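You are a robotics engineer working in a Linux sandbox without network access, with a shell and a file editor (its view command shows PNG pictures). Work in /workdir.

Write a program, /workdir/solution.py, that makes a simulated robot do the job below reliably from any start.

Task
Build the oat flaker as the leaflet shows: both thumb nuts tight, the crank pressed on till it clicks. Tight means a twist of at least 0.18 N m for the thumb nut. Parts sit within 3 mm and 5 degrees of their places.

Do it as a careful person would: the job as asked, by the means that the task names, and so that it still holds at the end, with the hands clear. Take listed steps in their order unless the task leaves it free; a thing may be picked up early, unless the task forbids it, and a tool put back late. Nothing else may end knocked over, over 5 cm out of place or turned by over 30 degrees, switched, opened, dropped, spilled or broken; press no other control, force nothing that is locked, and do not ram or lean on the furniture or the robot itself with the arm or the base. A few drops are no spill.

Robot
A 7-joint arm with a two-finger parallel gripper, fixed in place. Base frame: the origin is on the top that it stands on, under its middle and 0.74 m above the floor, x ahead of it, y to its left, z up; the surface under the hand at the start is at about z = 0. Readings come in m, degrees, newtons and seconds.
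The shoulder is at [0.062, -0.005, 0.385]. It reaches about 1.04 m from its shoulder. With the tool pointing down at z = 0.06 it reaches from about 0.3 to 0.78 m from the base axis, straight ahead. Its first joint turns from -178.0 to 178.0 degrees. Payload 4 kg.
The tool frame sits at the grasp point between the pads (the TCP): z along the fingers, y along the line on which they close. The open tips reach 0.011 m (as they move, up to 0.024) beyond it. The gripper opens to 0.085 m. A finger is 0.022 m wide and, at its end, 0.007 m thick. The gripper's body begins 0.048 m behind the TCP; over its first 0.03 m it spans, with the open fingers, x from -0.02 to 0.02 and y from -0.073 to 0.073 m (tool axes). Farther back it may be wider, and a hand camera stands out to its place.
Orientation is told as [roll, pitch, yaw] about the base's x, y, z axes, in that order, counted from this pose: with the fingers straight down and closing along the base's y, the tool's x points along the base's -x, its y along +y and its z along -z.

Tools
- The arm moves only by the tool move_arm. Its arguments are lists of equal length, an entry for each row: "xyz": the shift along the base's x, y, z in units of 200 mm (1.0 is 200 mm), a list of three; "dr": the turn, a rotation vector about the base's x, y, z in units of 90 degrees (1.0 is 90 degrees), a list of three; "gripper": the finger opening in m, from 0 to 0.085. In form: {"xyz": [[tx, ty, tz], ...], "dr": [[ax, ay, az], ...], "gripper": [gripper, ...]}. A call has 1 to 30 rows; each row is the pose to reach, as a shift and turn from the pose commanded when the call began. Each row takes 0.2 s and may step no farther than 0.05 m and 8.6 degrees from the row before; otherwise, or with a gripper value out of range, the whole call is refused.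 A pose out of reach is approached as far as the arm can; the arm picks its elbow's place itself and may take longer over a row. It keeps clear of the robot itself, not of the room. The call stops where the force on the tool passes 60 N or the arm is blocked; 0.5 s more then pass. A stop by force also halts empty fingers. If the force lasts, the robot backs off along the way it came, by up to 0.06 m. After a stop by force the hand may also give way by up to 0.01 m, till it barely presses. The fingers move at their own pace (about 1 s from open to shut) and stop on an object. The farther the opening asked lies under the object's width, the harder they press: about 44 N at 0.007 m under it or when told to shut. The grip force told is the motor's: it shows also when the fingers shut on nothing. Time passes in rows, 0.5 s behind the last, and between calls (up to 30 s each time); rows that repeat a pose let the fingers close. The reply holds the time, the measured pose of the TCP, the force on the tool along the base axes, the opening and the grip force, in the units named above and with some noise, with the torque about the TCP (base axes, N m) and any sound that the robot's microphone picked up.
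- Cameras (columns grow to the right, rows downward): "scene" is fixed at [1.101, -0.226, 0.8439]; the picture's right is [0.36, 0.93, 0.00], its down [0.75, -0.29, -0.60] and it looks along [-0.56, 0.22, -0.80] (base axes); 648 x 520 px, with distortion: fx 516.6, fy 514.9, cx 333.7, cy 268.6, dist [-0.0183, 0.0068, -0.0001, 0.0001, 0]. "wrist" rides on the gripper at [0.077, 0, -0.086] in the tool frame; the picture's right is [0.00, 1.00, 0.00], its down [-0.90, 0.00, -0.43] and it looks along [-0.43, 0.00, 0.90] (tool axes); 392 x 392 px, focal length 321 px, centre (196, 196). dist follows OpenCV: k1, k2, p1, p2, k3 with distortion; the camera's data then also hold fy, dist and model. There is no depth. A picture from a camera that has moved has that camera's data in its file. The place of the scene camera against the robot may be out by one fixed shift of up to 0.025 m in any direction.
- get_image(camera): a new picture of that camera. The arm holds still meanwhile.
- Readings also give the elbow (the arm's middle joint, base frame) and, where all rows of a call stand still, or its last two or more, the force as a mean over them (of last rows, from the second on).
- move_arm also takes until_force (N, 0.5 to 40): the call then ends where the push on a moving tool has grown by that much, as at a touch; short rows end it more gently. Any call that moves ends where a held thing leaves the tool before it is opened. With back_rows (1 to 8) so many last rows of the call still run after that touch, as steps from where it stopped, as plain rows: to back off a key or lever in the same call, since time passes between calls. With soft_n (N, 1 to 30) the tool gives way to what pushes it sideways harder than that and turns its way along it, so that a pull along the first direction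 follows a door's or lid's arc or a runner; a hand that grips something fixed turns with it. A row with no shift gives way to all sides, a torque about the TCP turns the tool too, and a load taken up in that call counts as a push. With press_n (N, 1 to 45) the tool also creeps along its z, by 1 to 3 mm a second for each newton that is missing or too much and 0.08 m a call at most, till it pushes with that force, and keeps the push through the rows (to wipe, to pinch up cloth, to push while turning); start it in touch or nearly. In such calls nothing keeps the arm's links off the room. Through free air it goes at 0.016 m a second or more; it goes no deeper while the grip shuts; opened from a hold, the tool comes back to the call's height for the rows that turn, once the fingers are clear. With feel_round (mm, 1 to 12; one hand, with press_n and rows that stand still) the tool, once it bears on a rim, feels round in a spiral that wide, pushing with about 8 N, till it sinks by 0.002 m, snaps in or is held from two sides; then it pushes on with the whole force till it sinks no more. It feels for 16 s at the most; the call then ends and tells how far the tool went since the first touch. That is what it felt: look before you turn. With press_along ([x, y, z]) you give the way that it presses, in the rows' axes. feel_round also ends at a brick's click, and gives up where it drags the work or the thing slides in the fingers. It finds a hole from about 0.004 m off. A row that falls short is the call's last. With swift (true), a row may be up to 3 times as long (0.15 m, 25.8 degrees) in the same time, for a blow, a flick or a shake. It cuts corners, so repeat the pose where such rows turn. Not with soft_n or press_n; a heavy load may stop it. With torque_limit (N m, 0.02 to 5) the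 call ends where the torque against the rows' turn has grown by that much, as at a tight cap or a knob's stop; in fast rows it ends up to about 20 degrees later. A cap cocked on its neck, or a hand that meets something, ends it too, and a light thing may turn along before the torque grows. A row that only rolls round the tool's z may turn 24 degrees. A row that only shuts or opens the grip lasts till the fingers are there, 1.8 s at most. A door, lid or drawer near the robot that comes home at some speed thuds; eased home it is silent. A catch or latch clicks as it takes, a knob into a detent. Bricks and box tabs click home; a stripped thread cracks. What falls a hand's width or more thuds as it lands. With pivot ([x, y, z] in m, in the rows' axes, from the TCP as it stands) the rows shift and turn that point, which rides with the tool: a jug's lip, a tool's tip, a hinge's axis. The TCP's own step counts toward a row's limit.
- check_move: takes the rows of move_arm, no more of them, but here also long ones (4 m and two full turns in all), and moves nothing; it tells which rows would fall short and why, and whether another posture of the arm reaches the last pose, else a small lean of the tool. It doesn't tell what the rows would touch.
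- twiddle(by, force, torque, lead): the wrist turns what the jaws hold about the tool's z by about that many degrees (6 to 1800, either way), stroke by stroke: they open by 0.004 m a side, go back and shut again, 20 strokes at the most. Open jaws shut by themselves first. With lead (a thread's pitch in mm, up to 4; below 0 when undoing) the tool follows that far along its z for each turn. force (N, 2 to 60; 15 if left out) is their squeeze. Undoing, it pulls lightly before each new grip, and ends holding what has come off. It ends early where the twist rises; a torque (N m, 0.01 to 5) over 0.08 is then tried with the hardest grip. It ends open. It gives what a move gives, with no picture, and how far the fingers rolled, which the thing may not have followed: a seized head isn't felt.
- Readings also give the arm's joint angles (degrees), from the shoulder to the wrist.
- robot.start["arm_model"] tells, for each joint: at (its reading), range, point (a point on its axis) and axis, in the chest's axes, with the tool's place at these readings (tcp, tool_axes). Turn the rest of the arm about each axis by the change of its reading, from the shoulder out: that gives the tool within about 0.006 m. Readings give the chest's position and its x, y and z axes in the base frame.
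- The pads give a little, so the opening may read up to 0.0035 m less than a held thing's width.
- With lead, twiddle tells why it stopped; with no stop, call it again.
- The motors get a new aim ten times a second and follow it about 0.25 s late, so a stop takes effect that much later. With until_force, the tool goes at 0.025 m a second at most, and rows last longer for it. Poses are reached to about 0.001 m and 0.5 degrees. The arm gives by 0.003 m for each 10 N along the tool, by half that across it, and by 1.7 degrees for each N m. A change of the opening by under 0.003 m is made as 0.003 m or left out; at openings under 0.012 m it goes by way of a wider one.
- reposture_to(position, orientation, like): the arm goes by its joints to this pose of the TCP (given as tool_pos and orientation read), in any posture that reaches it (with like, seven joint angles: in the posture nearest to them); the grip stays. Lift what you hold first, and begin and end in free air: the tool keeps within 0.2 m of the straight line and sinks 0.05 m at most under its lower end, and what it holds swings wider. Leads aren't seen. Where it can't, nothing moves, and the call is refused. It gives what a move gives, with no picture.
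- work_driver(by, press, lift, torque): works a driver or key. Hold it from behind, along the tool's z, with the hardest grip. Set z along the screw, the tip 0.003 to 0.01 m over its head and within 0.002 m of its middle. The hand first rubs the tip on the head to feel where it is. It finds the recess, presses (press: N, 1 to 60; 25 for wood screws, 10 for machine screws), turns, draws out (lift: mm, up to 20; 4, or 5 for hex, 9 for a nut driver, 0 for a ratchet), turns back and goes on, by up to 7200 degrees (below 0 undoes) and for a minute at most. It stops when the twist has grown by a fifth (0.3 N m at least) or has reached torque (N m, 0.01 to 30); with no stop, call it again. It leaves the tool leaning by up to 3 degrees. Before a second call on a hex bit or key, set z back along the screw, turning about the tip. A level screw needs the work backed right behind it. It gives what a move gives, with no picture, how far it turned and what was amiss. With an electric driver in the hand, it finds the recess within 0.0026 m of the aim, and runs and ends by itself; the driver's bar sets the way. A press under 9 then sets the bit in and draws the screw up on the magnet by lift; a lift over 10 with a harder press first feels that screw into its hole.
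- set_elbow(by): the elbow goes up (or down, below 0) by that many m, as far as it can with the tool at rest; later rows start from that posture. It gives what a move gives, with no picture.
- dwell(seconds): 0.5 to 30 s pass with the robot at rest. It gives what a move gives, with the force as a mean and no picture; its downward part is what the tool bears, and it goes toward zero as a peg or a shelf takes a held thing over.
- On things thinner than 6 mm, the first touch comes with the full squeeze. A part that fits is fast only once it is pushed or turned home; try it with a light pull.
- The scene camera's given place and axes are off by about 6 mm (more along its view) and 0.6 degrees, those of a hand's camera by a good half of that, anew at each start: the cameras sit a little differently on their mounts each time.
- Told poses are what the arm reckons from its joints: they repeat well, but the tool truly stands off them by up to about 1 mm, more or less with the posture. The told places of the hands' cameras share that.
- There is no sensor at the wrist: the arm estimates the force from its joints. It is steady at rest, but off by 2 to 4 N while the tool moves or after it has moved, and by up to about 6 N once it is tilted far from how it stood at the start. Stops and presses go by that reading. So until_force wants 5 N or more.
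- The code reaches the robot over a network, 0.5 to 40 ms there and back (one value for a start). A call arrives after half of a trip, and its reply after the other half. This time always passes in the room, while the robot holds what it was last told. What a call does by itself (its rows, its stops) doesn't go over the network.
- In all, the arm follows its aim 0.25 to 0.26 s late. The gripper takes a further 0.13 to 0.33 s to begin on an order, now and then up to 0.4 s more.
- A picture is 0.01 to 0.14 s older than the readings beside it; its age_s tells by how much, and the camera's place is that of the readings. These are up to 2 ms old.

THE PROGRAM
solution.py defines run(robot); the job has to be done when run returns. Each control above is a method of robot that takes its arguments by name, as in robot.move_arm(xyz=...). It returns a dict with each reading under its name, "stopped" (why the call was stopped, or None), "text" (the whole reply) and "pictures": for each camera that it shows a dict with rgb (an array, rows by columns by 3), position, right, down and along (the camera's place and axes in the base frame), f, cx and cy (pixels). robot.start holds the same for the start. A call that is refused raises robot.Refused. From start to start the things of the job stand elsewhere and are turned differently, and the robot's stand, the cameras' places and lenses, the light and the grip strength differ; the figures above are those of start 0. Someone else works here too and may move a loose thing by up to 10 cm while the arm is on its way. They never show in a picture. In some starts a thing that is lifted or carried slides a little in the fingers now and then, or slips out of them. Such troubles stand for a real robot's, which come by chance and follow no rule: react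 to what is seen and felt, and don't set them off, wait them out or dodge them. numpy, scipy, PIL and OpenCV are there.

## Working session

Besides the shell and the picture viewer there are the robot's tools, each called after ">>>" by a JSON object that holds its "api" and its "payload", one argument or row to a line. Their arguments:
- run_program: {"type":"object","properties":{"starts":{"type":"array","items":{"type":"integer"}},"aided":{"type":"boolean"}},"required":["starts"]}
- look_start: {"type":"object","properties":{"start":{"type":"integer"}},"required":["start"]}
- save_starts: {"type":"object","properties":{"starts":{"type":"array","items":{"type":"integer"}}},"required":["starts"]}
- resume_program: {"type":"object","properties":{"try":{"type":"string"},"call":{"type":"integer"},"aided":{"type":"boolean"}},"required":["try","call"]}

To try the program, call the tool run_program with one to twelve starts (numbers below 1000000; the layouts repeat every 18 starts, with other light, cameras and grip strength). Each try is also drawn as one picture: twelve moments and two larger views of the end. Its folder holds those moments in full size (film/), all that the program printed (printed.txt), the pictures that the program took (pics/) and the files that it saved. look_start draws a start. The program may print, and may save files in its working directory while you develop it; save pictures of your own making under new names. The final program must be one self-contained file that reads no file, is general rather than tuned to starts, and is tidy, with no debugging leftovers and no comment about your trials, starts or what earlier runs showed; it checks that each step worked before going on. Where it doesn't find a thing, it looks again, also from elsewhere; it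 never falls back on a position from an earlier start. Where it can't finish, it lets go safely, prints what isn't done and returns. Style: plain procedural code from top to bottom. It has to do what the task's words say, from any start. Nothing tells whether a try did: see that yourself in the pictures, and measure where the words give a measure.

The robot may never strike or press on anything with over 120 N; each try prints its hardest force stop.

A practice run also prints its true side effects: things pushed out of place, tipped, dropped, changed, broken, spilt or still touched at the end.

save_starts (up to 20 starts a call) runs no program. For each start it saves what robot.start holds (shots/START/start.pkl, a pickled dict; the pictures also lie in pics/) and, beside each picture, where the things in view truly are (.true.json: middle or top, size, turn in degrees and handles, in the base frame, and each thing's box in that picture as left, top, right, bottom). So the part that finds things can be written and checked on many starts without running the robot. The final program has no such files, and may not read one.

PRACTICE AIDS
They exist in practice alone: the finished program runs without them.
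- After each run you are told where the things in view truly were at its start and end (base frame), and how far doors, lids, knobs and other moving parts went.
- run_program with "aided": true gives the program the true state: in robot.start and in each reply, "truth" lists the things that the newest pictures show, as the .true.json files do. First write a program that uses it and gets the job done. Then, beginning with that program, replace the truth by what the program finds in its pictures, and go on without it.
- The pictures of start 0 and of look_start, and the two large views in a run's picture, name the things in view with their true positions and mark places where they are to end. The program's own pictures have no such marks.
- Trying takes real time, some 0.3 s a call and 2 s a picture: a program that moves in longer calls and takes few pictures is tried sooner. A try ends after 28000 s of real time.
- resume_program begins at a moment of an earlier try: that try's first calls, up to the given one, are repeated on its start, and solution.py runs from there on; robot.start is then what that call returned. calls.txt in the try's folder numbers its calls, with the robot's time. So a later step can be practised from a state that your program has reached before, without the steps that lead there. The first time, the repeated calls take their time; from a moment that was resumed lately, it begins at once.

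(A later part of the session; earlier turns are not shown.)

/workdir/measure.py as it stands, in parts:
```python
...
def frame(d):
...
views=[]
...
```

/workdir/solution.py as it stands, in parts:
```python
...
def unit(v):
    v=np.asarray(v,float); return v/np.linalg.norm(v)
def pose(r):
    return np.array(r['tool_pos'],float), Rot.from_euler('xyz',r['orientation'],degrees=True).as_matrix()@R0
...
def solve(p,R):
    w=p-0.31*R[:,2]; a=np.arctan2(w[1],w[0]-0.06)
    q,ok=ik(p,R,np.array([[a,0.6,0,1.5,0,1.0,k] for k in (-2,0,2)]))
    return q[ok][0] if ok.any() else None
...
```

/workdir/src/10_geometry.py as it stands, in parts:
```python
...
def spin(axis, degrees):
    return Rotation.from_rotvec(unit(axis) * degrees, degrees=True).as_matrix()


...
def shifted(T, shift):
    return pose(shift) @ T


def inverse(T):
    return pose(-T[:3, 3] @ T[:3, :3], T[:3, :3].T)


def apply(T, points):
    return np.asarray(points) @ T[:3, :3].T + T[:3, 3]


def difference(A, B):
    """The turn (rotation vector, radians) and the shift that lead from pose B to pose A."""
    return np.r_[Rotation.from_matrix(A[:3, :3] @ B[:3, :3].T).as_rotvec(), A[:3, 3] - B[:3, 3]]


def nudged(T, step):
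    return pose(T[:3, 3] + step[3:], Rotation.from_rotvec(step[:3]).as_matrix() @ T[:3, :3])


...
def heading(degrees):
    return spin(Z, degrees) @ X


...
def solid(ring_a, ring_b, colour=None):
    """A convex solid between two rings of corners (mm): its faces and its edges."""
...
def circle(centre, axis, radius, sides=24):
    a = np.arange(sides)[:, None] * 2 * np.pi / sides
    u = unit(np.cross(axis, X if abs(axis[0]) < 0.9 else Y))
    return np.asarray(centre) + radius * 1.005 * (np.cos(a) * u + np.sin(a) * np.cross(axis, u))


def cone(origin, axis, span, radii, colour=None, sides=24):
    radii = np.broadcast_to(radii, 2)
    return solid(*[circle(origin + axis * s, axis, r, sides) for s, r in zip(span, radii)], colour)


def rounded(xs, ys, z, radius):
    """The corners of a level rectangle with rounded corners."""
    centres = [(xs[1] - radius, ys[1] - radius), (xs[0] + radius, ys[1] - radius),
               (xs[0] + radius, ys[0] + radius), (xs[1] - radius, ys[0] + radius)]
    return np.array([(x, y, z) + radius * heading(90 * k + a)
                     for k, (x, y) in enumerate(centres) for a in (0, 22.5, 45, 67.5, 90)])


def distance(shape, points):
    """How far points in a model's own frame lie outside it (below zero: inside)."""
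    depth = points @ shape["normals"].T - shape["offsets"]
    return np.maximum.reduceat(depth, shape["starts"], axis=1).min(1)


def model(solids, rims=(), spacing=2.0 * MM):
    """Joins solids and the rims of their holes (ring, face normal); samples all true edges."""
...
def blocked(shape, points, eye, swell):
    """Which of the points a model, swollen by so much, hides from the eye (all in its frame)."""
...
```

```bash
cd /workdir
python3 -c "
import pickle,cv2,numpy as np
ims=[]
for s,c in ((7,50),(5,120),(3,120),(0,90)):
  for i,x in enumerate(pickle.load(open(f'runs/008_start{s}/views.pkl','rb'))):
    im=cv2.resize(x[2]['rgb'][196-c:196+c,196-c:196+c,::-1],(380,380),interpolation=cv2.INTER_CUBIC); cv2.putText(im,f'{s}.{i}',(5,20),0,0.7,(0,0,255),2); ims.append(im)
while len(ims)%5: ims.append(ims[0]*0)
cv2.imwrite('tmp/a.png',np.vstack([np.hstack(ims[i:i+5]) for i in range(0,len(ims),5)]))
"
```

```text
(no output)
```

View /workdir/tmp/a.png

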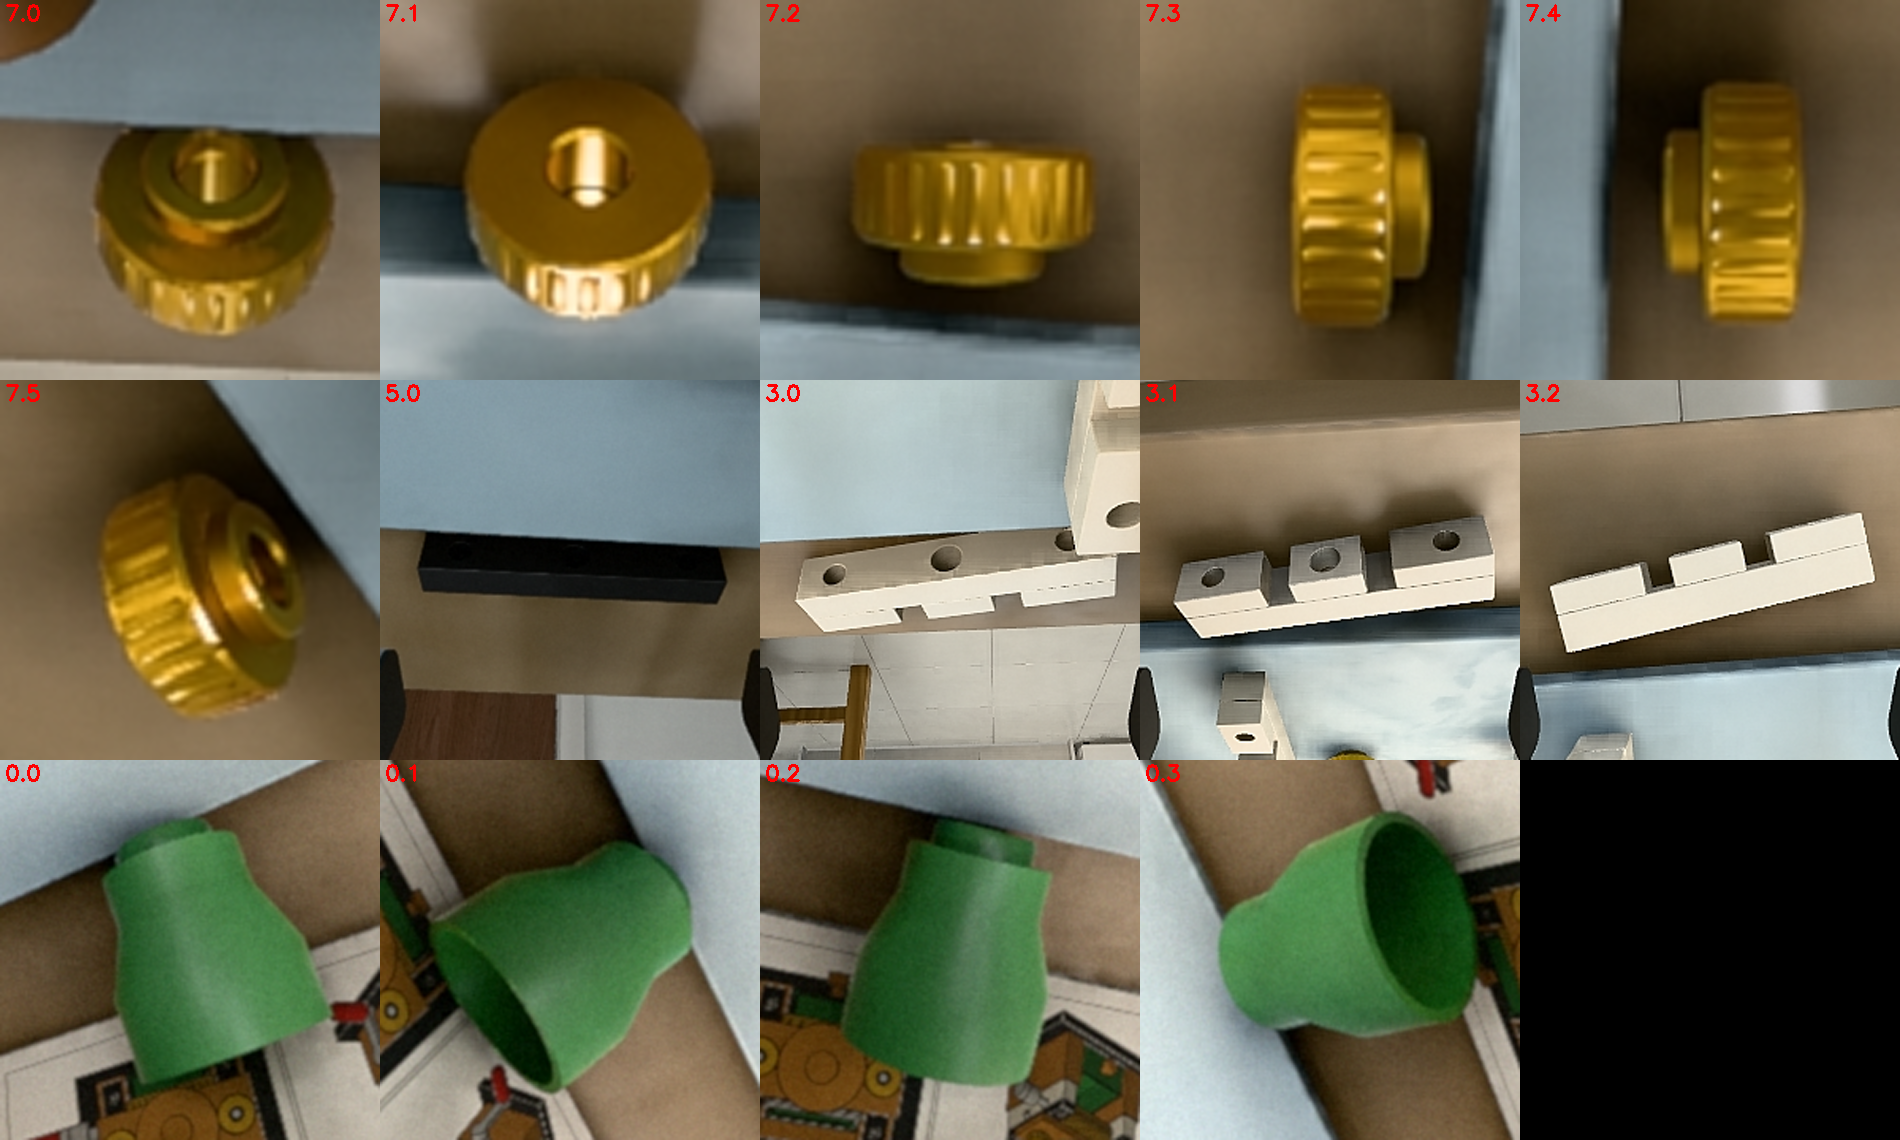

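```bash
cd /workdir
python3 -c "
exec(open('src/10_geometry.py').read())
import pickle
ims=[]
for s in (1,6,9,10,15,20,27,34):
    sc=pickle.load(open(f'shots/{s}/start.pkl','rb'))['pictures']['scene']
    x,y=np.meshgrid(np.arange(-.24,.24,.001),np.arange(.24,-.24,-.001)); P=np.stack([x,y,x*0+0.10],-1)
    q=(P-sc['position'])@np.c_[sc['right'],sc['down'],sc['along']]
    uv=(q[...,:2]/q[...,2:]*sc['f']+[sc['cx'],sc['cy']]).astype(np.float32)
    im=cv2.remap(sc['rgb'][:,:,::-1].copy(),uv[...,0],uv[...,1],cv2.INTER_LINEAR)
    for a in range(40,480,50):
        for b in range(40,480,50): cv2.circle(im,(a,b),2,(0,0,255) if 240 in (a,b) else (0,255,0),-1)
    ims.append(im)
cv2.imwrite('tmp/a.png',np.vstack([np.hstack(ims[:4]),np.hstack(ims[4:])]))
"
```

```text
(no output)
```

View /workdir/tmp/a.png

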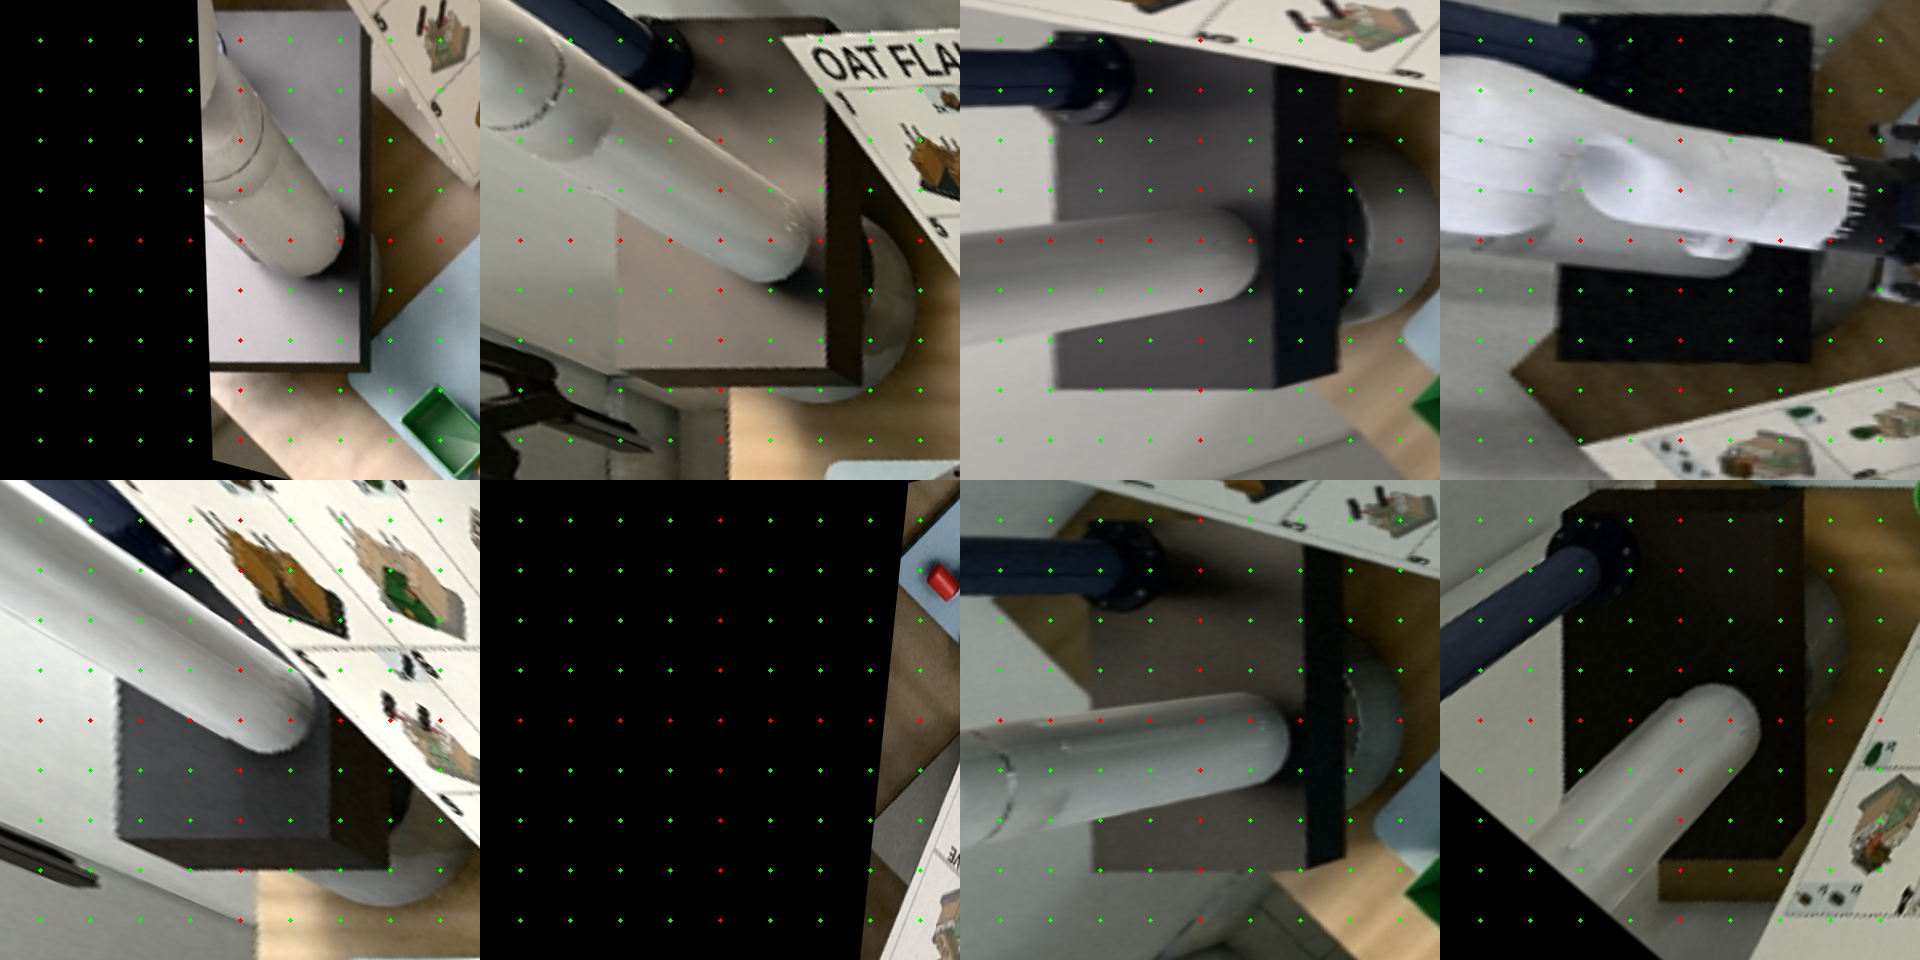

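```bash
cd /workdir; cat > src/20_parts.py <<'EOF'


# ---------------------------------------------------------------- the parts (mm)

ORIGIN = np.zeros(3)
BOARD_TOP = 14 * MM


def holes(axis, height, places):
    """The rims, on both faces, of upright holes at (place along the axis, radius)."""
    return [(circle(axis * at + Z * z, Z, r), Z * side) for at, r in places for z, side in ((0, -1), (height, 1))]


def frame_model():
    solids = [box((-70, 70), (-60, 60), (0, 14), "black"), box((-31.2, 31.2), (38.2, 50), (14, 59.3), "wood")]
    for side in (-1, 1):
        solids.append(box(sorted((side * 31.2, side * 52.8)), (-49.8, 49.8), (14, 70.2), "wood"))
        for y, radius, top in ((-36, 2.9, 100.6), (0, 3.9, 124), (36, 2.9, 100.6)):
            foot = np.array([side * 42, y, 0])
            solids += [cone(foot, Z, (70.2, top - 1), radius, "steel", 16),
                       cone(foot, Z, (top - 1, top), (radius, radius - 1), "steel", 16)]
    return model(solids, spacing=3 * MM)


def scoop_model():
    xs, ys = (-29, 29), (-42.8, 42.8)
    return model([solid(rounded(xs, ys, 0, 4), rounded(xs, ys, 36, 4), "green"),
                  cone(Z * 20, -Y, (42.8, 52), 3.8, "wood"), cone(Z * 20, -Y, (52, 59.7), 7.9, "wood")],
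                 [(rounded((-26.6, 26.6), (-40.4, 40.4), 36, 2), Z)])


def bearing_model():
    blocks = [box((-8, 8), ys, (12.5, 21), "white") for ys in ((-48, -20), (-11, 11), (20, 48))]
    return model([box((-8, 8), (-48, 48), (0, 12.5), "white")] + blocks,
                 holes(Y, 21, ((-36, 3.5), (0, 4.5), (36, 3.5))))


def roller_model(colour, end):
    return model([cone(ORIGIN, X, (-32, 32), 15, colour), cone(ORIGIN, X, (-51.7, -32), 3.9, "steel", 16),
                  cone(ORIGIN, X, (32, end), 3.9, "steel", 16)])


def lathe_model(colour, sections, rims=()):
    return model([cone(ORIGIN, Z, span, radii, colour, 36) for span, radii in sections],
                 [(circle(Z * z, Z, r, 36), Z * side) for z, r, side in rims])


MODELS = {
    "frame": frame_model(),
    "scoop": scoop_model(),
    "bearing": bearing_model(),
    "idle roller": roller_model("steel", 51.7),
    "drive roller": roller_model("brass", 77.5),
    "keeper": model([box((-7.9, 7.9), (-48, 48), (0, 12), "black")], holes(Y, 12, ((-36, 3.5), (0, 4.5), (36, 3.5)))),
    "bridge": model([box((-56, 56), (-24, 24), (0, 8), "wood")], holes(X, 8, ((-42, 4.6), (0, 15.7), (42, 4.6)))),
    "nut": lathe_model("brass", (((0, 4), 8), ((4, 13.8), 12.7)), ((0, 4.6, -1), (13.8, 4.6, 1))),
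    "hopper": lathe_model("green", (((0, 7), 14.7), ((7, 21), 20.5), ((21, 42.5), (20.5, 29)), ((42.5, 66), 29)),
                          ((66, 25.9, 1),)),
    "lid": lathe_model("wood", (((0, 6), 25), ((6, 11), 29.3), ((11, 19), 8.1), ((19, 31), 10.8))),
    "crank": model([cone(ORIGIN, X, (0, 20.5), 10, "steel"), box((15.5, 20), (-5.5, 5.5), (-52, 0), "steel"),
                    cone(-Z * 50.2, X, (20, 50), 9.5, "red")], [(circle(ORIGIN, X, 4.4), -X)]),
    "board": model([solid(*[rounded((-430, 430), (-120, 120), z, 20) for z in (0, 14)], "board")], spacing=10 * MM),
    "leaflet": model([solid(*[[(x, 0, 0), (x, 134, 265), (x, 140, 265), (x, 193, 0)] for x in (-210, 210)], "white")],
                     spacing=10 * MM),
    "table": model([box((-2000, 2000), (-2000, 2000), (-300, 0))], spacing=1),
    "stand": model([box((-115, 115), (-135, 220), (0, 103)), cone(X * 60, Z, (103, 440), 55, sides=12),
                    cone(np.array([-75, 160, 0]), Z, (103, 900), 50, sides=12)], spacing=1),
    "rest": model([box((-45, 45), (-18, 18), (0, 8))], spacing=1),
    "cradle": model([box((-12, 12), (-18, 18), (0, 4))], spacing=1),
}

WORLD = {}


def put(name, kind, T):
    WORLD[name] = {"kind": kind, "T": T}


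def shape_of(name):
    return MODELS[WORLD[name]["kind"]]


def middle_of(name):
    return apply(WORLD[name]["T"], shape_of(name)["middle"])


def surface(solids, spacing):
    """Points spread over the faces of solids."""
    def between(a, b):
        count = int(np.ceil(np.linalg.norm(b - a, axis=-1).max() / spacing)) + 1
        return np.linspace(a, b, count)

    points = []
    for s in solids:
        a, b = np.split(s["corners"], 2)
        for i in range(len(a)):
            j = (i + 1) % len(a)
            edge = between(np.array([a[i], b[i]]), np.array([a[j], b[j]]))
            points.append(between(edge[:, 0], edge[:, 1]).reshape(-1, 3))
            points += [between(edge[:, k], ring.mean(0) + 0 * edge[:, k]).reshape(-1, 3) for k, ring in enumerate((a, b))]
    points = np.vstack(points)
    _, first = np.unique(np.round(points / spacing), axis=0, return_index=True)
    return np.vstack([points[first]] + [s["corners"] for s in solids if len(s["corners"]) <= 16])


def clearance(points, skip=(), limit=0.03):
    """The least distance of the points from the known things, up to the limit."""
    points = points.reshape(-1, 3)
    low, high = points.min(0) - limit, points.max(0) + limit
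    least = limit
    for name, thing in WORLD.items():
        if name in skip:
            continue
        shape = MODELS[thing["kind"]]
        corners = apply(thing["T"], shape["corners"])
        a, b = corners.min(0), corners.max(0)
        if (a > high).any() or (b < low).any():
            continue
        near = points[((points > a - least) & (points < b + least)).all(1)]
        if len(near):
            least = min(least, distance(shape, apply(inverse(thing["T"]), near)).min())
        if least < 0:
            break
    return least


# ---------------------------------------------------------------- the hand (mm, tool frame)

HAND_SHAPES = {}


def tip_reach(opening):
    """How far the finger tips stand out beyond the tool's centre."""
    return np.sqrt(0.0571 ** 2 - (opening / 2 - 0.005) ** 2) - 0.0323


def hand_shape(opening):
    """The hand at an opening: its fingers as a model, and fine and coarse points on all of it."""
    key = round(opening / MM)
    if key not in HAND_SHAPES:
        half, tip = key / 2, tip_reach(key * MM) / MM
        pads, links = [], []
        for side in (-1, 1):
            pads += [box((-11, 11), sorted((side * half, side * (half + 7.5))), (tip - 37.5, tip)),
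                     box((-8, 8), sorted((side * (half + 7.5), side * (half + 13.5))), (tip - 37.5, tip - 6))]
            outline = np.float32([(half + 1, tip - 38), (half + 14, tip - 36), (half + 32, tip - 42),
                                  (63 + 0.2 * half, -62 - 0.6 * half), (60, -98), (8, -98)])
            outline = cv2.convexHull(outline)[:, 0].astype(float)
            links.append(solid(*[[(x, side * y, z) for y, z in outline] for x in (-19.5, 19.5)]))
        palm = [(-22, -48), (22, -48), (43, -80), (43, -100), (-43, -100), (-43, -80)]
        links.append(solid(*[[(x, y, z) for y, z in palm] for x in (-19.5, 19.5)]))
        body = [cone(ORIGIN, Z, (-280, -95), 40, sides=16), box((-57, -30), (-15, 15), (-124, -83)),
                box((35, 99), (-16, 16), (-125, -80)), box((35, 81), (-48, 48), (-170, -134))]
        HAND_SHAPES[key] = {
            "model": model(pads + links, spacing=1),
            "fine": np.vstack([surface(pads, 3 * MM), surface(links, 6 * MM), surface(body, 12 * MM)]),
            "coarse": np.vstack([surface(pads, 9 * MM), surface(links + body, 18 * MM)])}
    return HAND_SHAPES[key]


for part_shape in MODELS.values():
    if part_shape["radius"] < 0.15:
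        part_shape["skin"] = surface(part_shape["solids"], 5 * MM)
EOF
cat > src/30_arm.py <<'EOF'


# ---------------------------------------------------------------- the arm

STATE = {}
TOOL_DOWN = np.diag([-1.0, 1.0, -1.0])
JOINT_MARGIN = np.radians([8, 6, 8, 5, 8, 6, 14])


def forward(q):
    """Tool poses, joint points and joint axes for rows of joint angles."""
    arm = STATE["arm"]
    R, t = np.tile(np.eye(3), (len(q), 1, 1)), np.zeros((len(q), 3))
    points, axes = [], []
    for j in range(7):
        points.append(R @ arm["point"][j] + t)
        axes.append(R @ arm["axis"][j])
        R = R @ Rotation.from_rotvec((q[:, j] - arm["at"][j])[:, None] * arm["axis"][j]).as_matrix()
        t = points[-1] - R @ arm["point"][j]
    T = np.tile(np.eye(4), (len(q), 1, 1))
    T[:, :3, :3], T[:, :3, 3] = R @ arm["tool"][:3, :3], R @ arm["tool"][:3, 3] + t
    return T, np.stack(points, 1), np.stack(axes, 1)


def postures(tools):
    """Elbow-up joint angles for tool poses, and whether each lies well within the arm's range."""
    tools = np.reshape(tools, (-1, 4, 4))
    home, points, _ = (a[0] for a in forward(np.zeros((1, 7))))
    upper, fore = points[3, 2] - points[1, 2], points[5, 2] - points[3, 2]
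    wrist = tools[:, :3, 3] - (home[2, 3] - points[5, 2]) * tools[:, :3, 2] - points[1] * (1, 0, 1)
    out = np.hypot(wrist[:, 0], wrist[:, 1])
    bend = np.arccos(np.clip(((wrist ** 2).sum(1) - upper ** 2 - fore ** 2) / (2 * upper * fore), -0.99, 0.995))
    q = np.zeros((len(tools), 7))
    q[:, 0], q[:, 3] = np.arctan2(wrist[:, 1], wrist[:, 0]), bend
    q[:, 1] = np.arctan2(out, wrist[:, 2]) - np.arctan2(fore * np.sin(bend), upper + fore * np.cos(bend))
    forearm = Rotation.from_euler("ZY", np.c_[q[:, 0], q[:, 1] + bend]).as_matrix()
    M = forearm.transpose(0, 2, 1) @ tools[:, :3, :3] @ home[:3, :3].T
    side = np.where(M[:, 0, 2] < -0.25 * np.abs(M[:, 1, 2]), -1, 1)
    q[:, 4] = -np.arctan2(side * M[:, 1, 2], side * M[:, 0, 2])
    q[:, 5] = side * np.arccos(np.clip(M[:, 2, 2], -1, 1))
    q[:, 6] = -np.arctan2(side * M[:, 2, 1], -side * M[:, 2, 0])
    free = [0, 1, 3, 4, 5, 6]
    for _ in range(5):
        T, points, axes = forward(q)
        error = np.c_[tools[:, :3, 3] - T[:, :3, 3],
                      0.3 * Rotation.from_matrix(tools[:, :3, :3] @ T[:, :3, :3].transpose(0, 2, 1)).as_rotvec()]
        J = np.concatenate([np.cross(axes, T[:, None, :3, 3] - points), 0.3 * axes], 2)[:, free]
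        step = np.linalg.solve(J @ J.transpose(0, 2, 1) + 1e-5 * np.eye(6), J @ error[..., None])[..., 0]
        q[:, free] += np.clip(step, -0.3, 0.3)
    low, high = STATE["arm"]["range"].T
    ok = (np.linalg.norm(error, axis=1) < 1.5 * MM) & ((q > low + JOINT_MARGIN) & (q < high - JOINT_MARGIN)).all(1)
    return q, ok & (q[:, 3] > np.radians(16)) & (np.abs(q[:, 5]) > np.radians(12))


def connect(robot):
    start, arm = robot.start, robot.start["arm_model"]
    chest = pose(start["chest position"], np.array(start["chest axes"]).T)
    STATE.clear()
    STATE["arm"] = {"at": np.radians(arm["at"]), "range": np.radians(arm["range"]),
                    "point": apply(chest, arm["point"]), "axis": unit(np.array(arm["axis"]) @ chest[:3, :3].T),
                    "tool": chest @ pose(arm["tcp"], Rotation.from_matrix(np.array(arm["tool_axes"]).T).as_matrix())}
    STATE.update(robot=robot, reply=start, opening=0.085, held=None)
    STATE["aim"] = tool()
    WORLD.clear()
    put("table", "table", pose())
    put("stand", "stand", pose())


def tool():
    reply = STATE["reply"]
    return pose(reply["tool_pos"], Rotation.from_euler("xyz", reply["orientation"], degrees=True).as_matrix() @ TOOL_DOWN)


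def joints():
    return np.radians(STATE["reply"]["joint angles"])


def width():
    return STATE["reply"]["width"]


def force():
    return np.array(STATE["reply"].get("mean force", STATE["reply"]["contact_force"]))


def note(reply, aim=None):
    """Keeps a reply, and the pose that the arm now aims at."""
    STATE["reply"] = reply
    STATE["aim"] = tool() if aim is None or reply["stopped"] or gap(aim, tool())[0] > 0.012 else aim
    return not reply["stopped"]


def move(goal, opening=None, step=0.03, rest=0, **options):
    """Moves the tool along a straight line; False if the move was stopped."""
    if opening is not None:
        STATE["opening"] = float(np.clip(opening, 0, 0.085))
    while True:
        start = STATE["aim"]
        way = difference(goal, start)
        count = max(1, int(np.ceil(max(np.linalg.norm(way[3:]) / step, np.degrees(np.linalg.norm(way[:3])) / 7))))
        shares = np.arange(1, min(count, 30 - rest) + 1) / count
        rows = np.r_[shares, [shares[-1]] * rest][:, None] * way
        reply = STATE["robot"].move_arm(xyz=(rows[:, 3:] / 0.2).tolist(), dr=(np.degrees(rows[:, :3]) / 90).tolist(),
                                        gripper=[STATE["opening"]] * len(rows), **options)
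        aim = nudged(start, rows[-1])
        if not note(reply, aim) or STATE["aim"] is not aim:
            return False
        if shares[-1] == 1:
            return True


def fingers(opening):
    return move(STATE["aim"], opening)


def settle(goal):
    """Moves through free air, and corrects until the reading agrees with the goal."""
    if not move(goal):
        return False
    for _ in range(3):
        off, turned = gap(goal, tool())
        if off < 0.25 * MM and turned < 0.2:
            break
        if not move(nudged(STATE["aim"], difference(goal, tool()))):
            return False
    return True


def carried(tools, opening, detail="coarse"):
    """Points on the hand, and on what it holds, at each of the tool poses."""
    points = hand_shape(opening)[detail]
    if STATE["held"]:
        points = np.vstack([points, apply(STATE["held"]["grip"], MODELS[STATE["held"]["kind"]]["skin"])])
    tools = np.reshape(tools, (-1, 4, 4))
    return points @ tools[:, :3, :3].transpose(0, 2, 1) + tools[:, None, :3, 3]


def links_clear(q):
    """Whether the forearm and the wrist keep off the things on the table."""
    points = forward(np.atleast_2d(q))[1]
    bones = np.concatenate([np.linspace(points[:, a], points[:, b], 6) for a, b in ((3, 5), (5, 6))])
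    return clearance(bones, ("stand",), 0.07) > 0.06 and clearance(points[:, 5], (), 0.07) > 0.06


def line(a, b, step=0.012):
    way = difference(b, a)
    count = int(np.ceil(max(np.linalg.norm(way[3:]), 0.15 * np.linalg.norm(way[:3])) / step)) + 1
    return np.array([nudged(a, s * way) for s in np.linspace(0, 1, max(count, 2))])


def line_reachable(tools):
    q, ok = postures(tools)
    return ok.all() and np.abs(np.diff(q, axis=0)).max() < 0.7 and links_clear(q)


def leg(start, q, goal, opening):
    """A free way between two poses: straight, or by the joints. None if there is none."""
    q_goal, ok = postures(goal)
    if not ok[0]:
        return None
    margin = min(0.014, min(clearance(carried(T, opening)) for T in (start, goal)) - 1.5 * MM)
    if np.abs(q_goal[0] - q).max() < 0.7 and abs(q[2]) < 0.25:
        tools = line(start, goal)
        if line_reachable(tools) and clearance(carried(tools, opening), limit=0.015) > margin:
            return {"goal": goal, "q": q_goal[0], "straight": True}
    path = np.linspace(q, q_goal[0], int(np.abs(q_goal[0] - q).max() / 0.04) + 3)
    tools = forward(path)[0]
    sag = min(start[2, 3], goal[2, 3]) - tools[:, 2, 3].min()
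    if sag < 0.04 and links_clear(path) and clearance(carried(tools, opening), limit=0.02) > max(margin, 0.012):
        return {"goal": goal, "q": q_goal[0], "straight": False}
    return None


def route(goal, opening):
    """Legs that lead to the goal, over the things between if need be."""
    start = STATE["aim"]
    floor = min(start[2, 3], goal[2, 3])
    for level in floor + np.array([0, 0.03, 0.06, 0.1, 0.15, 0.2, 0.27]):
        for back in (0, 0.06):
            ends = [shifted(T, Z * max(0, level - T[2, 3]) - back * T[:3, 2]) for T in (start, goal)]
            legs, here, q = [], start, joints()
            for stop in ends + [goal]:
                if gap(stop, here)[0] < 0.1 * MM and gap(stop, here)[1] < 0.05:
                    continue
                legs.append(leg(here, q, stop, opening))
                if legs[-1] is None:
                    break
                here, q = stop, legs[-1]["q"]
            if None not in legs:
                return legs
    return None


def travel(goal, opening=None):
    """Takes the hand through free air to a pose; False if there is no way or it was stopped."""
    robot = STATE["robot"]
    if opening is not None and abs(opening - STATE["opening"]) > MM:
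        if clearance(carried(STATE["aim"], opening)) < 4 * MM:
            move(shifted(STATE["aim"], -0.04 * STATE["aim"][:3, 2]))
        fingers(opening)
    legs = route(goal, width())
    if legs is None:
        return False
    for part in legs:
        T = part["goal"]
        if part["straight"]:
            arrived = move(T)
        else:
            try:
                angles = Rotation.from_matrix(T[:3, :3] @ TOOL_DOWN).as_euler("xyz", degrees=True)
                arrived = note(robot.reposture_to(position=T[:3, 3].tolist(), orientation=angles.tolist(),
                                                  like=np.degrees(part["q"]).tolist()), T)
            except robot.Refused:
                arrived = False
        if not arrived or gap(T, tool())[0] > 4 * MM:
            STATE["aim"] = tool()
            return False
    return True
EOF
cat > src/40_camera.py <<'EOF'


# ---------------------------------------------------------------- pictures

def camera_pose(picture):
    axes = np.c_[picture["right"], picture["down"], picture["along"]]
    return pose(picture["position"], Rotation.from_matrix(axes).as_matrix())


def view_of(picture):
    rgb = picture["rgb"].astype(np.float32)
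    return {"told": camera_pose(picture), "rgb": cv2.GaussianBlur(rgb, (0, 0), 0.6), "f": picture["f"],
            "centre": np.array([picture["cx"], picture["cy"]]) - 0.5, "size": np.array(rgb.shape[1::-1])}


def snap():
    """A wrist picture, with where the tool stood for it."""
    view = view_of(STATE["robot"].get_image(camera="wrist")["pictures"]["wrist"])
    view.update(tool=view["told"] @ inverse(STATE["told mount"]), opening=width())
    return view


def eye_of(view):
    return view["tool"] @ STATE["mount"] if "tool" in view else view["told"]


def project(view, points):
    """Pixels of points that are given in the camera's frame."""
    return points[..., :2] / np.maximum(points[..., 2:], 1e-3) * view["f"] + view["centre"]


def pixels(view, points):
    return project(view, apply(inverse(eye_of(view)), points))


def sample(image, uv):
    uv = np.clip(uv, -1e4, 1e4).astype(np.float32)
    return cv2.remap(image, uv[..., 0], uv[..., 1], cv2.INTER_LINEAR)


def in_picture(view, uv, border=3):
    return ((uv > border) & (uv < view["size"] - 1 - border)).all(-1)


def board_in_scene(view):
    """The board's rough pose: the rectangle that is bluest against its surroundings, seen from above."""
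    cell = 0.005
    xs = np.arange(-1.1, 1.1, cell)
    grid = np.stack(list(np.meshgrid(xs, xs)) + [np.full((len(xs), len(xs)), BOARD_TOP)], -1)
    uv = pixels(view, grid)
    rgb = sample(view["rgb"], uv) + 8
    seen = in_picture(view, uv).astype(np.float32)
    blue = np.clip(np.log(rgb[..., 2] / rgb[..., 0]), -0.5, 0.25) * seen
    best = (-np.inf, None)
    for yaw in range(0, 180, 2):
        warp = cv2.getRotationMatrix2D((len(xs) / 2, len(xs) / 2), yaw, 1)
        sums = [[cv2.boxFilter(cv2.warpAffine(a, warp, a.shape), -1, size, normalize=False, borderType=cv2.BORDER_CONSTANT)
                 for size in ((173, 49), (187, 63))] for a in (blue, seen)]
        (inner, outer), (inner_seen, outer_seen) = sums
        score = (inner / (inner_seen + 800) - (outer - inner) / (outer_seen - inner_seen + 300)) * np.sqrt(inner_seen + 1)
        row, column = np.unravel_index(score.argmax(), score.shape)
        if score[row, column] > best[0]:
            at = cv2.invertAffineTransform(warp) @ (column, row, 1) * cell + xs[0]
            best = (score[row, column], pose((*at, 0), spin(Z, yaw)))
    return best[1]


def hidden(points, eye, skip=()):
    """Which of the points the known things hide from an eye."""
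    result = np.zeros(len(points), bool)
    for name, thing in WORLD.items():
        if name not in skip and thing["kind"] not in ("table", "rest", "cradle"):
            back = inverse(thing["T"])
            swell = -0.7 * MM if thing["kind"] == "board" else 0.4 * MM
            result |= blocked(MODELS[thing["kind"]], apply(back, points), apply(back, eye), swell)
    return result


def viewpoints(target, reach, slant, apart=(), skip=(), size=0.02):
    """Tool poses from which the camera sees a target at a distance and slant, the handiest first.

    Directions within 35 degrees of those in `apart` count as less good."""
    leans = [np.eye(3)] + [spin(heading(a), tilt) for tilt in (15, 28, 42) for a in range(0, 360, 45)]
    turns = np.array([lean @ spin(Z, yaw) @ TOOL_DOWN for lean in leans for yaw in range(0, 360, 20)])
    ray = STATE["mount"][:3, :3] @ unit([0, -0.1, 1])
    tools = np.tile(np.eye(4), (len(turns), 1, 1))
    tools[:, :3, :3] = turns
    tools[:, :3, 3] = target - turns @ (STATE["mount"][:3, 3] + reach * ray)
    rays = turns @ ray
    q, ok = postures(tools)
    cost = (np.abs(np.degrees(np.arccos(-rays[:, 2])) - slant) / 15) ** 2 + 0.7 * np.abs(q - joints()).max(1)
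    for other in apart:
        cost += 4 * np.maximum(0, 1 - np.degrees(np.arccos(np.clip(rays @ unit(other), -1, 1))) / 35)
    spots = target + size * np.array([ORIGIN, X, -X, Y, -Y])
    found = []
    for i in np.flatnonzero(ok)[np.argsort(cost[ok])]:
        if len(found) >= 3 and cost[i] > sorted(c for c, _ in found)[2]:
            break
        if clearance(carried(tools[i], width()), limit=0.02) > 0.015 and links_clear(q[i]):
            found.append((cost[i] + 8 * hidden(spots, apply(tools[i], STATE["mount"][:3, 3]), skip).mean(), i))
    return [tools[i] for _, i in sorted(found)[:3]]


def look(target, reach, slant, earlier=(), skip=(), size=0.02):
    """A picture of a target, from another side than the earlier views. None if no place serves."""
    apart = [target - eye_of(view)[:3, 3] for view in earlier]
    for scale in (1, 1.25, 1.6):
        for T in viewpoints(target, reach * scale, slant, apart, skip, size):
            if travel(T):
                return snap()
    return None
EOF
cat > dev_collect.py <<'EOF'


def run(robot):
    import pickle
    connect(robot)
    STATE["told mount"] = STATE["mount"] = inverse(tool()) @ camera_pose(robot.start["pictures"]["wrist"])
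    scene = view_of(robot.start["pictures"]["scene"])
    board = board_in_scene(scene)
    put("board", "board", board)
    MODELS["roof"] = model([box((-520, 520), (-420, 420), (0, 275))], spacing=1)
    put("roof", "roof", board)
    out = {"board": board, "survey": [], "close": [], "mount": STATE["mount"], "start": robot.start}
    stops = [apply(board, (u, 0.03 * (-1) ** k, BOARD_TOP)) for k, u in enumerate(np.linspace(-0.42, 0.42, 7))]
    stops.sort(key=lambda p: np.hypot(p[0], p[1]))
    move(shifted(tool(), Z * max(0, 0.34 - tool()[2, 3])))
    for p in stops:
        v = look(p, 0.45, 8, skip=("roof",))
        out["survey"].append(v)
    del WORLD["roof"]
    truth = robot.start["truth"]
    truth = truth["things"] if isinstance(truth, dict) else truth
    fr = [t for t in truth if t["name"] == "flaker frame"][0]
    put("frame", "frame", pose((*fr["centre"][:2], 0.014), spin(Z, fr["yaw"])))
    n = board[:3, 1] * np.sign(-board[:3, 3] @ board[:3, 1])
    MODELS["wall"] = model([solid(*[[(x, 0, 0), (x, 134, 275), (x, 250, 275), (x, 250, 0)] for x in (-290, 290)])], spacing=1)
    put("wall", "wall", pose(board[:3, 3] + n * 0.15, np.c_[np.cross(n, Z), n, Z]))
    for t in truth:
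        if t["name"] == "hopper": put("hopper", "hopper", pose((*t["centre"][:2], 0.014)))
    vs = []
    for slant in (10, 45, 45, 45):
        v = look(middle_of("frame"), 0.24, slant, vs, ("frame",))
        if v: vs.append(v)
    out["frame"] = vs
    for t in truth:
        odd = t["tilt"] > 5 and t["name"] in ("bearing bar", "keeper bar", "thumb nut", "hopper", "hopper lid")
        if odd or t["name"] in ("idle roller", "crank handle"):
            vs = []
            for slant in (20, 40):
                v = look(np.array(t["centre"]), 0.19, slant, vs, ("hopper",))
                if v: vs.append(v)
                else: print("no view", t["name"])
            out["close"].append((t, vs))
    for v in out["survey"] + out["frame"] + [v for _, vs in out["close"] for v in vs]:
        if v: v["rgb"] = v["rgb"].astype(np.float16)
        else: print("missing survey view")
    pickle.dump(out, open("data.pkl", "wb"))
EOF
cat > dev.py <<'EOF'
import os,glob,pickle,json,time
os.environ['OMP_NUM_THREADS']='1'; os.environ['OPENBLAS_NUM_THREADS']='1'
for _f in sorted(glob.glob('/workdir/src/*.py')): exec(compile(open(_f).read(),_f,'exec'))
class FakeRobot:
    def __init__(s,start): s.start=start
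def truth_of(i):
    t={}
    for j in (i%18,i%18+18):
        for c in ('scene','wrist'):
            for k,x in enumerate(json.load(open(f'/workdir/shots/{j}/pics/000_{c}.true.json'))['things']):
                if not any(y['name']==x['name'] and np.abs(np.array(y['centre'])-x['centre']).max()<0.004 for y in t.values()): t[len(t)]=x
    return list(t.values())
EOF
cat > t1.py <<'EOF'
exec(open('dev.py').read())
for i in range(36):
    st=pickle.load(open(f'shots/{i}/start.pkl','rb')); connect(FakeRobot(st))
    t0=time.time(); B=board_in_scene(view_of(st['pictures']['scene']))
    tb=[t for t in truth_of(i) if t['name']=='flaker board']
    if tb: print(i,np.round((B[:2,3]-tb[0]['centre'][:2])@B[:2,:2],3),round((np.degrees(np.arctan2(B[1,0],B[0,0]))-tb[0]['yaw']+90)%180-90),end=' | ')
print(time.time()-t0)
q,ok=postures(tool()); print(np.degrees(q),ok,st['joint angles'])
print(len(hand_shape(0.03)['fine']),len(hand_shape(0.03)['coarse']))
STATE["told mount"] = STATE["mount"] = inverse(tool()) @ camera_pose(st["pictures"]["wrist"]); print(STATE['mount'].round(4))
t0=time.time(); v=viewpoints(np.array([.5,0,.02]),.2,30); print(time.time()-t0, len(v)); print(route(v[0],0.085),time.time()-t0)
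EOF
python3 t1.py; cat src/*.py dev_collect.py > solution.py
```

```text
0 [0.031 0.008] 1 | 1 [ 0.01  -0.002] 0 | 2 [ 0.002 -0.015] -1 | 3 [-0.005  0.02 ] 0 | 4 [-0.01   0.007] -1 | 5 [0.005 0.01 ] 0 | 6 [-0.01 -0.  ] 0 | 7 [0.04 0.02] 0 | 9 [-0.022  0.008] 0 | 10 [0.02  0.008] 0 | 11 [-0.005  0.016] -1 | 12 [-0.006  0.006] -1 | 13 [ 0.001 -0.017] 1 | 14 [-0.014 -0.012] 1 | 15 [-0.02   0.005] 0 | 16 [0.016 0.009] 1 | 17 [-0.014 -0.005] 0 | 18 [0.028 0.002] -1 | 19 [-0.002  0.002] 2 | 20 [-0.033  0.02 ] -1 | 21 [0.03  0.005] 0 | 22 [-0.015  0.022] -1 | 23 [-0.015  0.005] 0 | 24 [-0.   -0.01] 0 | 25 [-0.005  0.   ] 0 | 27 [-0.017 -0.007] 0 | 28 [0.015 0.033] 0 | 29 [-0.    -0.004] -1 | 30 [-0.001  0.021] -1 | 31 [ 0.018 -0.003] -1 | 32 [-0.014  0.008] 1 | 33 [ 0.025 -0.01 ] 0 | 34 [-0.024 -0.001] 1 | 35 [ 0.006 -0.02 ] 0 | 0.4569549560546875
[[ 1.18970049e+01  1.91463730e+01  0.00000000e+00  8.73701150e+01
  -1.80604862e-02  7.35856745e+01  1.68196857e+02]] [False] [-26.8, 32.1, -64.0, 85.9, 29.0, 80.1, 141.3]
2817 553
[[ 8.000e-04 -9.024e-01 -4.309e-01  7.610e-02]
 [ 1.000e+00  9.000e-04 -0.000e+00 -4.000e-04]
 [ 4.000e-04 -4.309e-01  9.024e-01 -8.640e-02]
 [ 0.000e+00  0.000e+00  0.000e+00  1.000e+00]]
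0.04190564155578613 3
[{'goal': array([[-0.92951002, -0.32018349,  0.1830127 ,  0.48891272],
       [-0.35220274,  0.91785597, -0.1830127 ,  0.02189545],
       [-0.10938165, -0.23456972, -0.96592583,  0.11913045],
       [ 0.        ,  0.        ,  0.        ,  1.        ]]), 'q': array([0.20438723, 0.6842684 , 0.        , 2.08407608, 0.77709888,
       0.31378294, 2.54998876]), 'straight': False}] 0.046135902404785156
```

>>> {"api": "run_program", "payload": {
  "starts": [18,30],
  "aided": true
}}

```text
start 18: the program ran to its end; ended at 70 s after 53 calls; force stops 0; side effects: none; picture: runs/009_start18/film.png
truly, at the start (base frame, m): flaker frame middle [0.548, -0.018, 0.076], turned 135.0 degrees; flake scoop middle [0.826, -0.291, 0.032], turned 135.0 degrees; bearing bar middle [0.588, 0.127, 0.008], turned -133.0 degrees; keeper bar middle [0.733, -0.327, 0.02], turned -158.0 degrees; bearing bar middle [0.461, 0.096, 0.025], turned -20.0 degrees; keeper bar middle [0.735, -0.063, 0.019], turned 124.0 degrees; drive roller middle [0.343, 0.185, 0.029], turned 45.0 degrees; idle roller middle [0.741, -0.213, 0.029], turned 45.0 degrees; bridge plate middle [0.622, -0.205, 0.026], turned 135.0 degrees; hopper middle [0.365, -0.081, 0.031], turned 18.0 degrees; hopper lid middle [0.311, 0.048, 0.03], turned 131.0 degrees; thumb nut middle [0.631, 0.049, 0.01], turned -113.0 degrees; thumb nut middle [0.415, 0.03, 0.021], turned -144.0 degrees; crank handle middle [0.232, 0.192, 0.024], turned -135.0 degrees; flaker board middle [0.53, -0.035, 0.011], turned 135.0 degrees; flaker leaflet middle [0.345, -0.248, 0.133], turned 132.0 degrees
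truly, at the end (base frame, m): flaker frame middle [0.548, -0.018, 0.076], turned 135.0 degrees; flake scoop middle [0.826, -0.291, 0.032], turned 135.0 degrees; bearing bar middle [0.643, 0.095, 0.008], turned -131.0 degrees; keeper bar middle [0.733, -0.327, 0.02], turned -158.0 degrees; bearing bar middle [0.461, 0.096, 0.025], turned -20.0 degrees; keeper bar middle [0.735, -0.063, 0.019], turned 124.0 degrees; drive roller middle [0.343, 0.185, 0.029], turned 45.0 degrees; idle roller middle [0.741, -0.213, 0.029], turned 45.0 degrees; bridge plate middle [0.622, -0.205, 0.026], turned 135.0 degrees; hopper middle [0.365, -0.081, 0.031], turned 18.0 degrees; hopper lid middle [0.311, 0.048, 0.03], turned 131.0 degrees; thumb nut middle [0.631, 0.049, 0.01], turned -113.0 degrees; thumb nut middle [0.415, 0.03, 0.021], turned -144.0 degrees; crank handle middle [0.232, 0.192, 0.024], turned -135.0 degrees; flaker board middle [0.53, -0.035, 0.011], turned 135.0 degrees

start 30: the program ran to its end; ended at 52 s after 39 calls; force stops 0; side effects: none; picture: runs/009_start30/film.png
truly, at the start (base frame, m): flaker frame middle [0.565, -0.076, 0.076], turned -165.0 degrees; flake scoop middle [0.812, -0.361, 0.032], turned 135.0 degrees; bearing bar middle [0.89, -0.329, 0.025], turned 49.0 degrees; keeper bar middle [0.681, -0.191, 0.02], turned 135.0 degrees; bearing bar middle [0.175, 0.028, 0.008], turned 63.0 degrees; keeper bar middle [0.433, 0.062, 0.02], turned 135.0 degrees; drive roller middle [0.332, 0.119, 0.029], turned 45.0 degrees; idle roller middle [0.727, -0.283, 0.029], turned 45.0 degrees; bridge plate middle [0.608, -0.273, 0.026], turned 135.0 degrees; hopper middle [0.422, -0.141, 0.047], turned 22.0 degrees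; hopper lid middle [0.355, -0.07, 0.03], turned 24.0 degrees; thumb nut middle [0.483, -0.223, 0.021], turned -49.0 degrees; thumb nut middle [0.323, 0.225, 0.021], turned 120.0 degrees; crank handle middle [0.222, 0.127, 0.024], turned -135.0 degrees
truly, at the end (base frame, m): flaker frame middle [0.565, -0.076, 0.076], turned -165.0 degrees; flake scoop middle [0.812, -0.361, 0.032], turned 135.0 degrees; bearing bar middle [0.89, -0.329, 0.025], turned 49.0 degrees; keeper bar middle [0.681, -0.191, 0.02], turned 135.0 degrees; bearing bar middle [0.175, 0.028, 0.008], turned 63.0 degrees; keeper bar middle [0.433, 0.062, 0.02], turned 135.0 degrees; drive roller middle [0.332, 0.119, 0.029], turned 45.0 degrees; idle roller middle [0.727, -0.283, 0.029], turned 45.0 degrees; bridge plate middle [0.608, -0.273, 0.026], turned 135.0 degrees; hopper middle [0.422, -0.141, 0.047], turned 22.0 degrees; hopper lid middle [0.355, -0.07, 0.03], turned 24.0 degrees; thumb nut middle [0.483, -0.223, 0.021], turned -49.0 degrees; thumb nut middle [0.323, 0.225, 0.021], turned 120.0 degrees; crank handle middle [0.222, 0.127, 0.024], turned -135.0 degrees; flaker board middle [0.518, -0.103, 0.011], turned 135.0 degrees
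```

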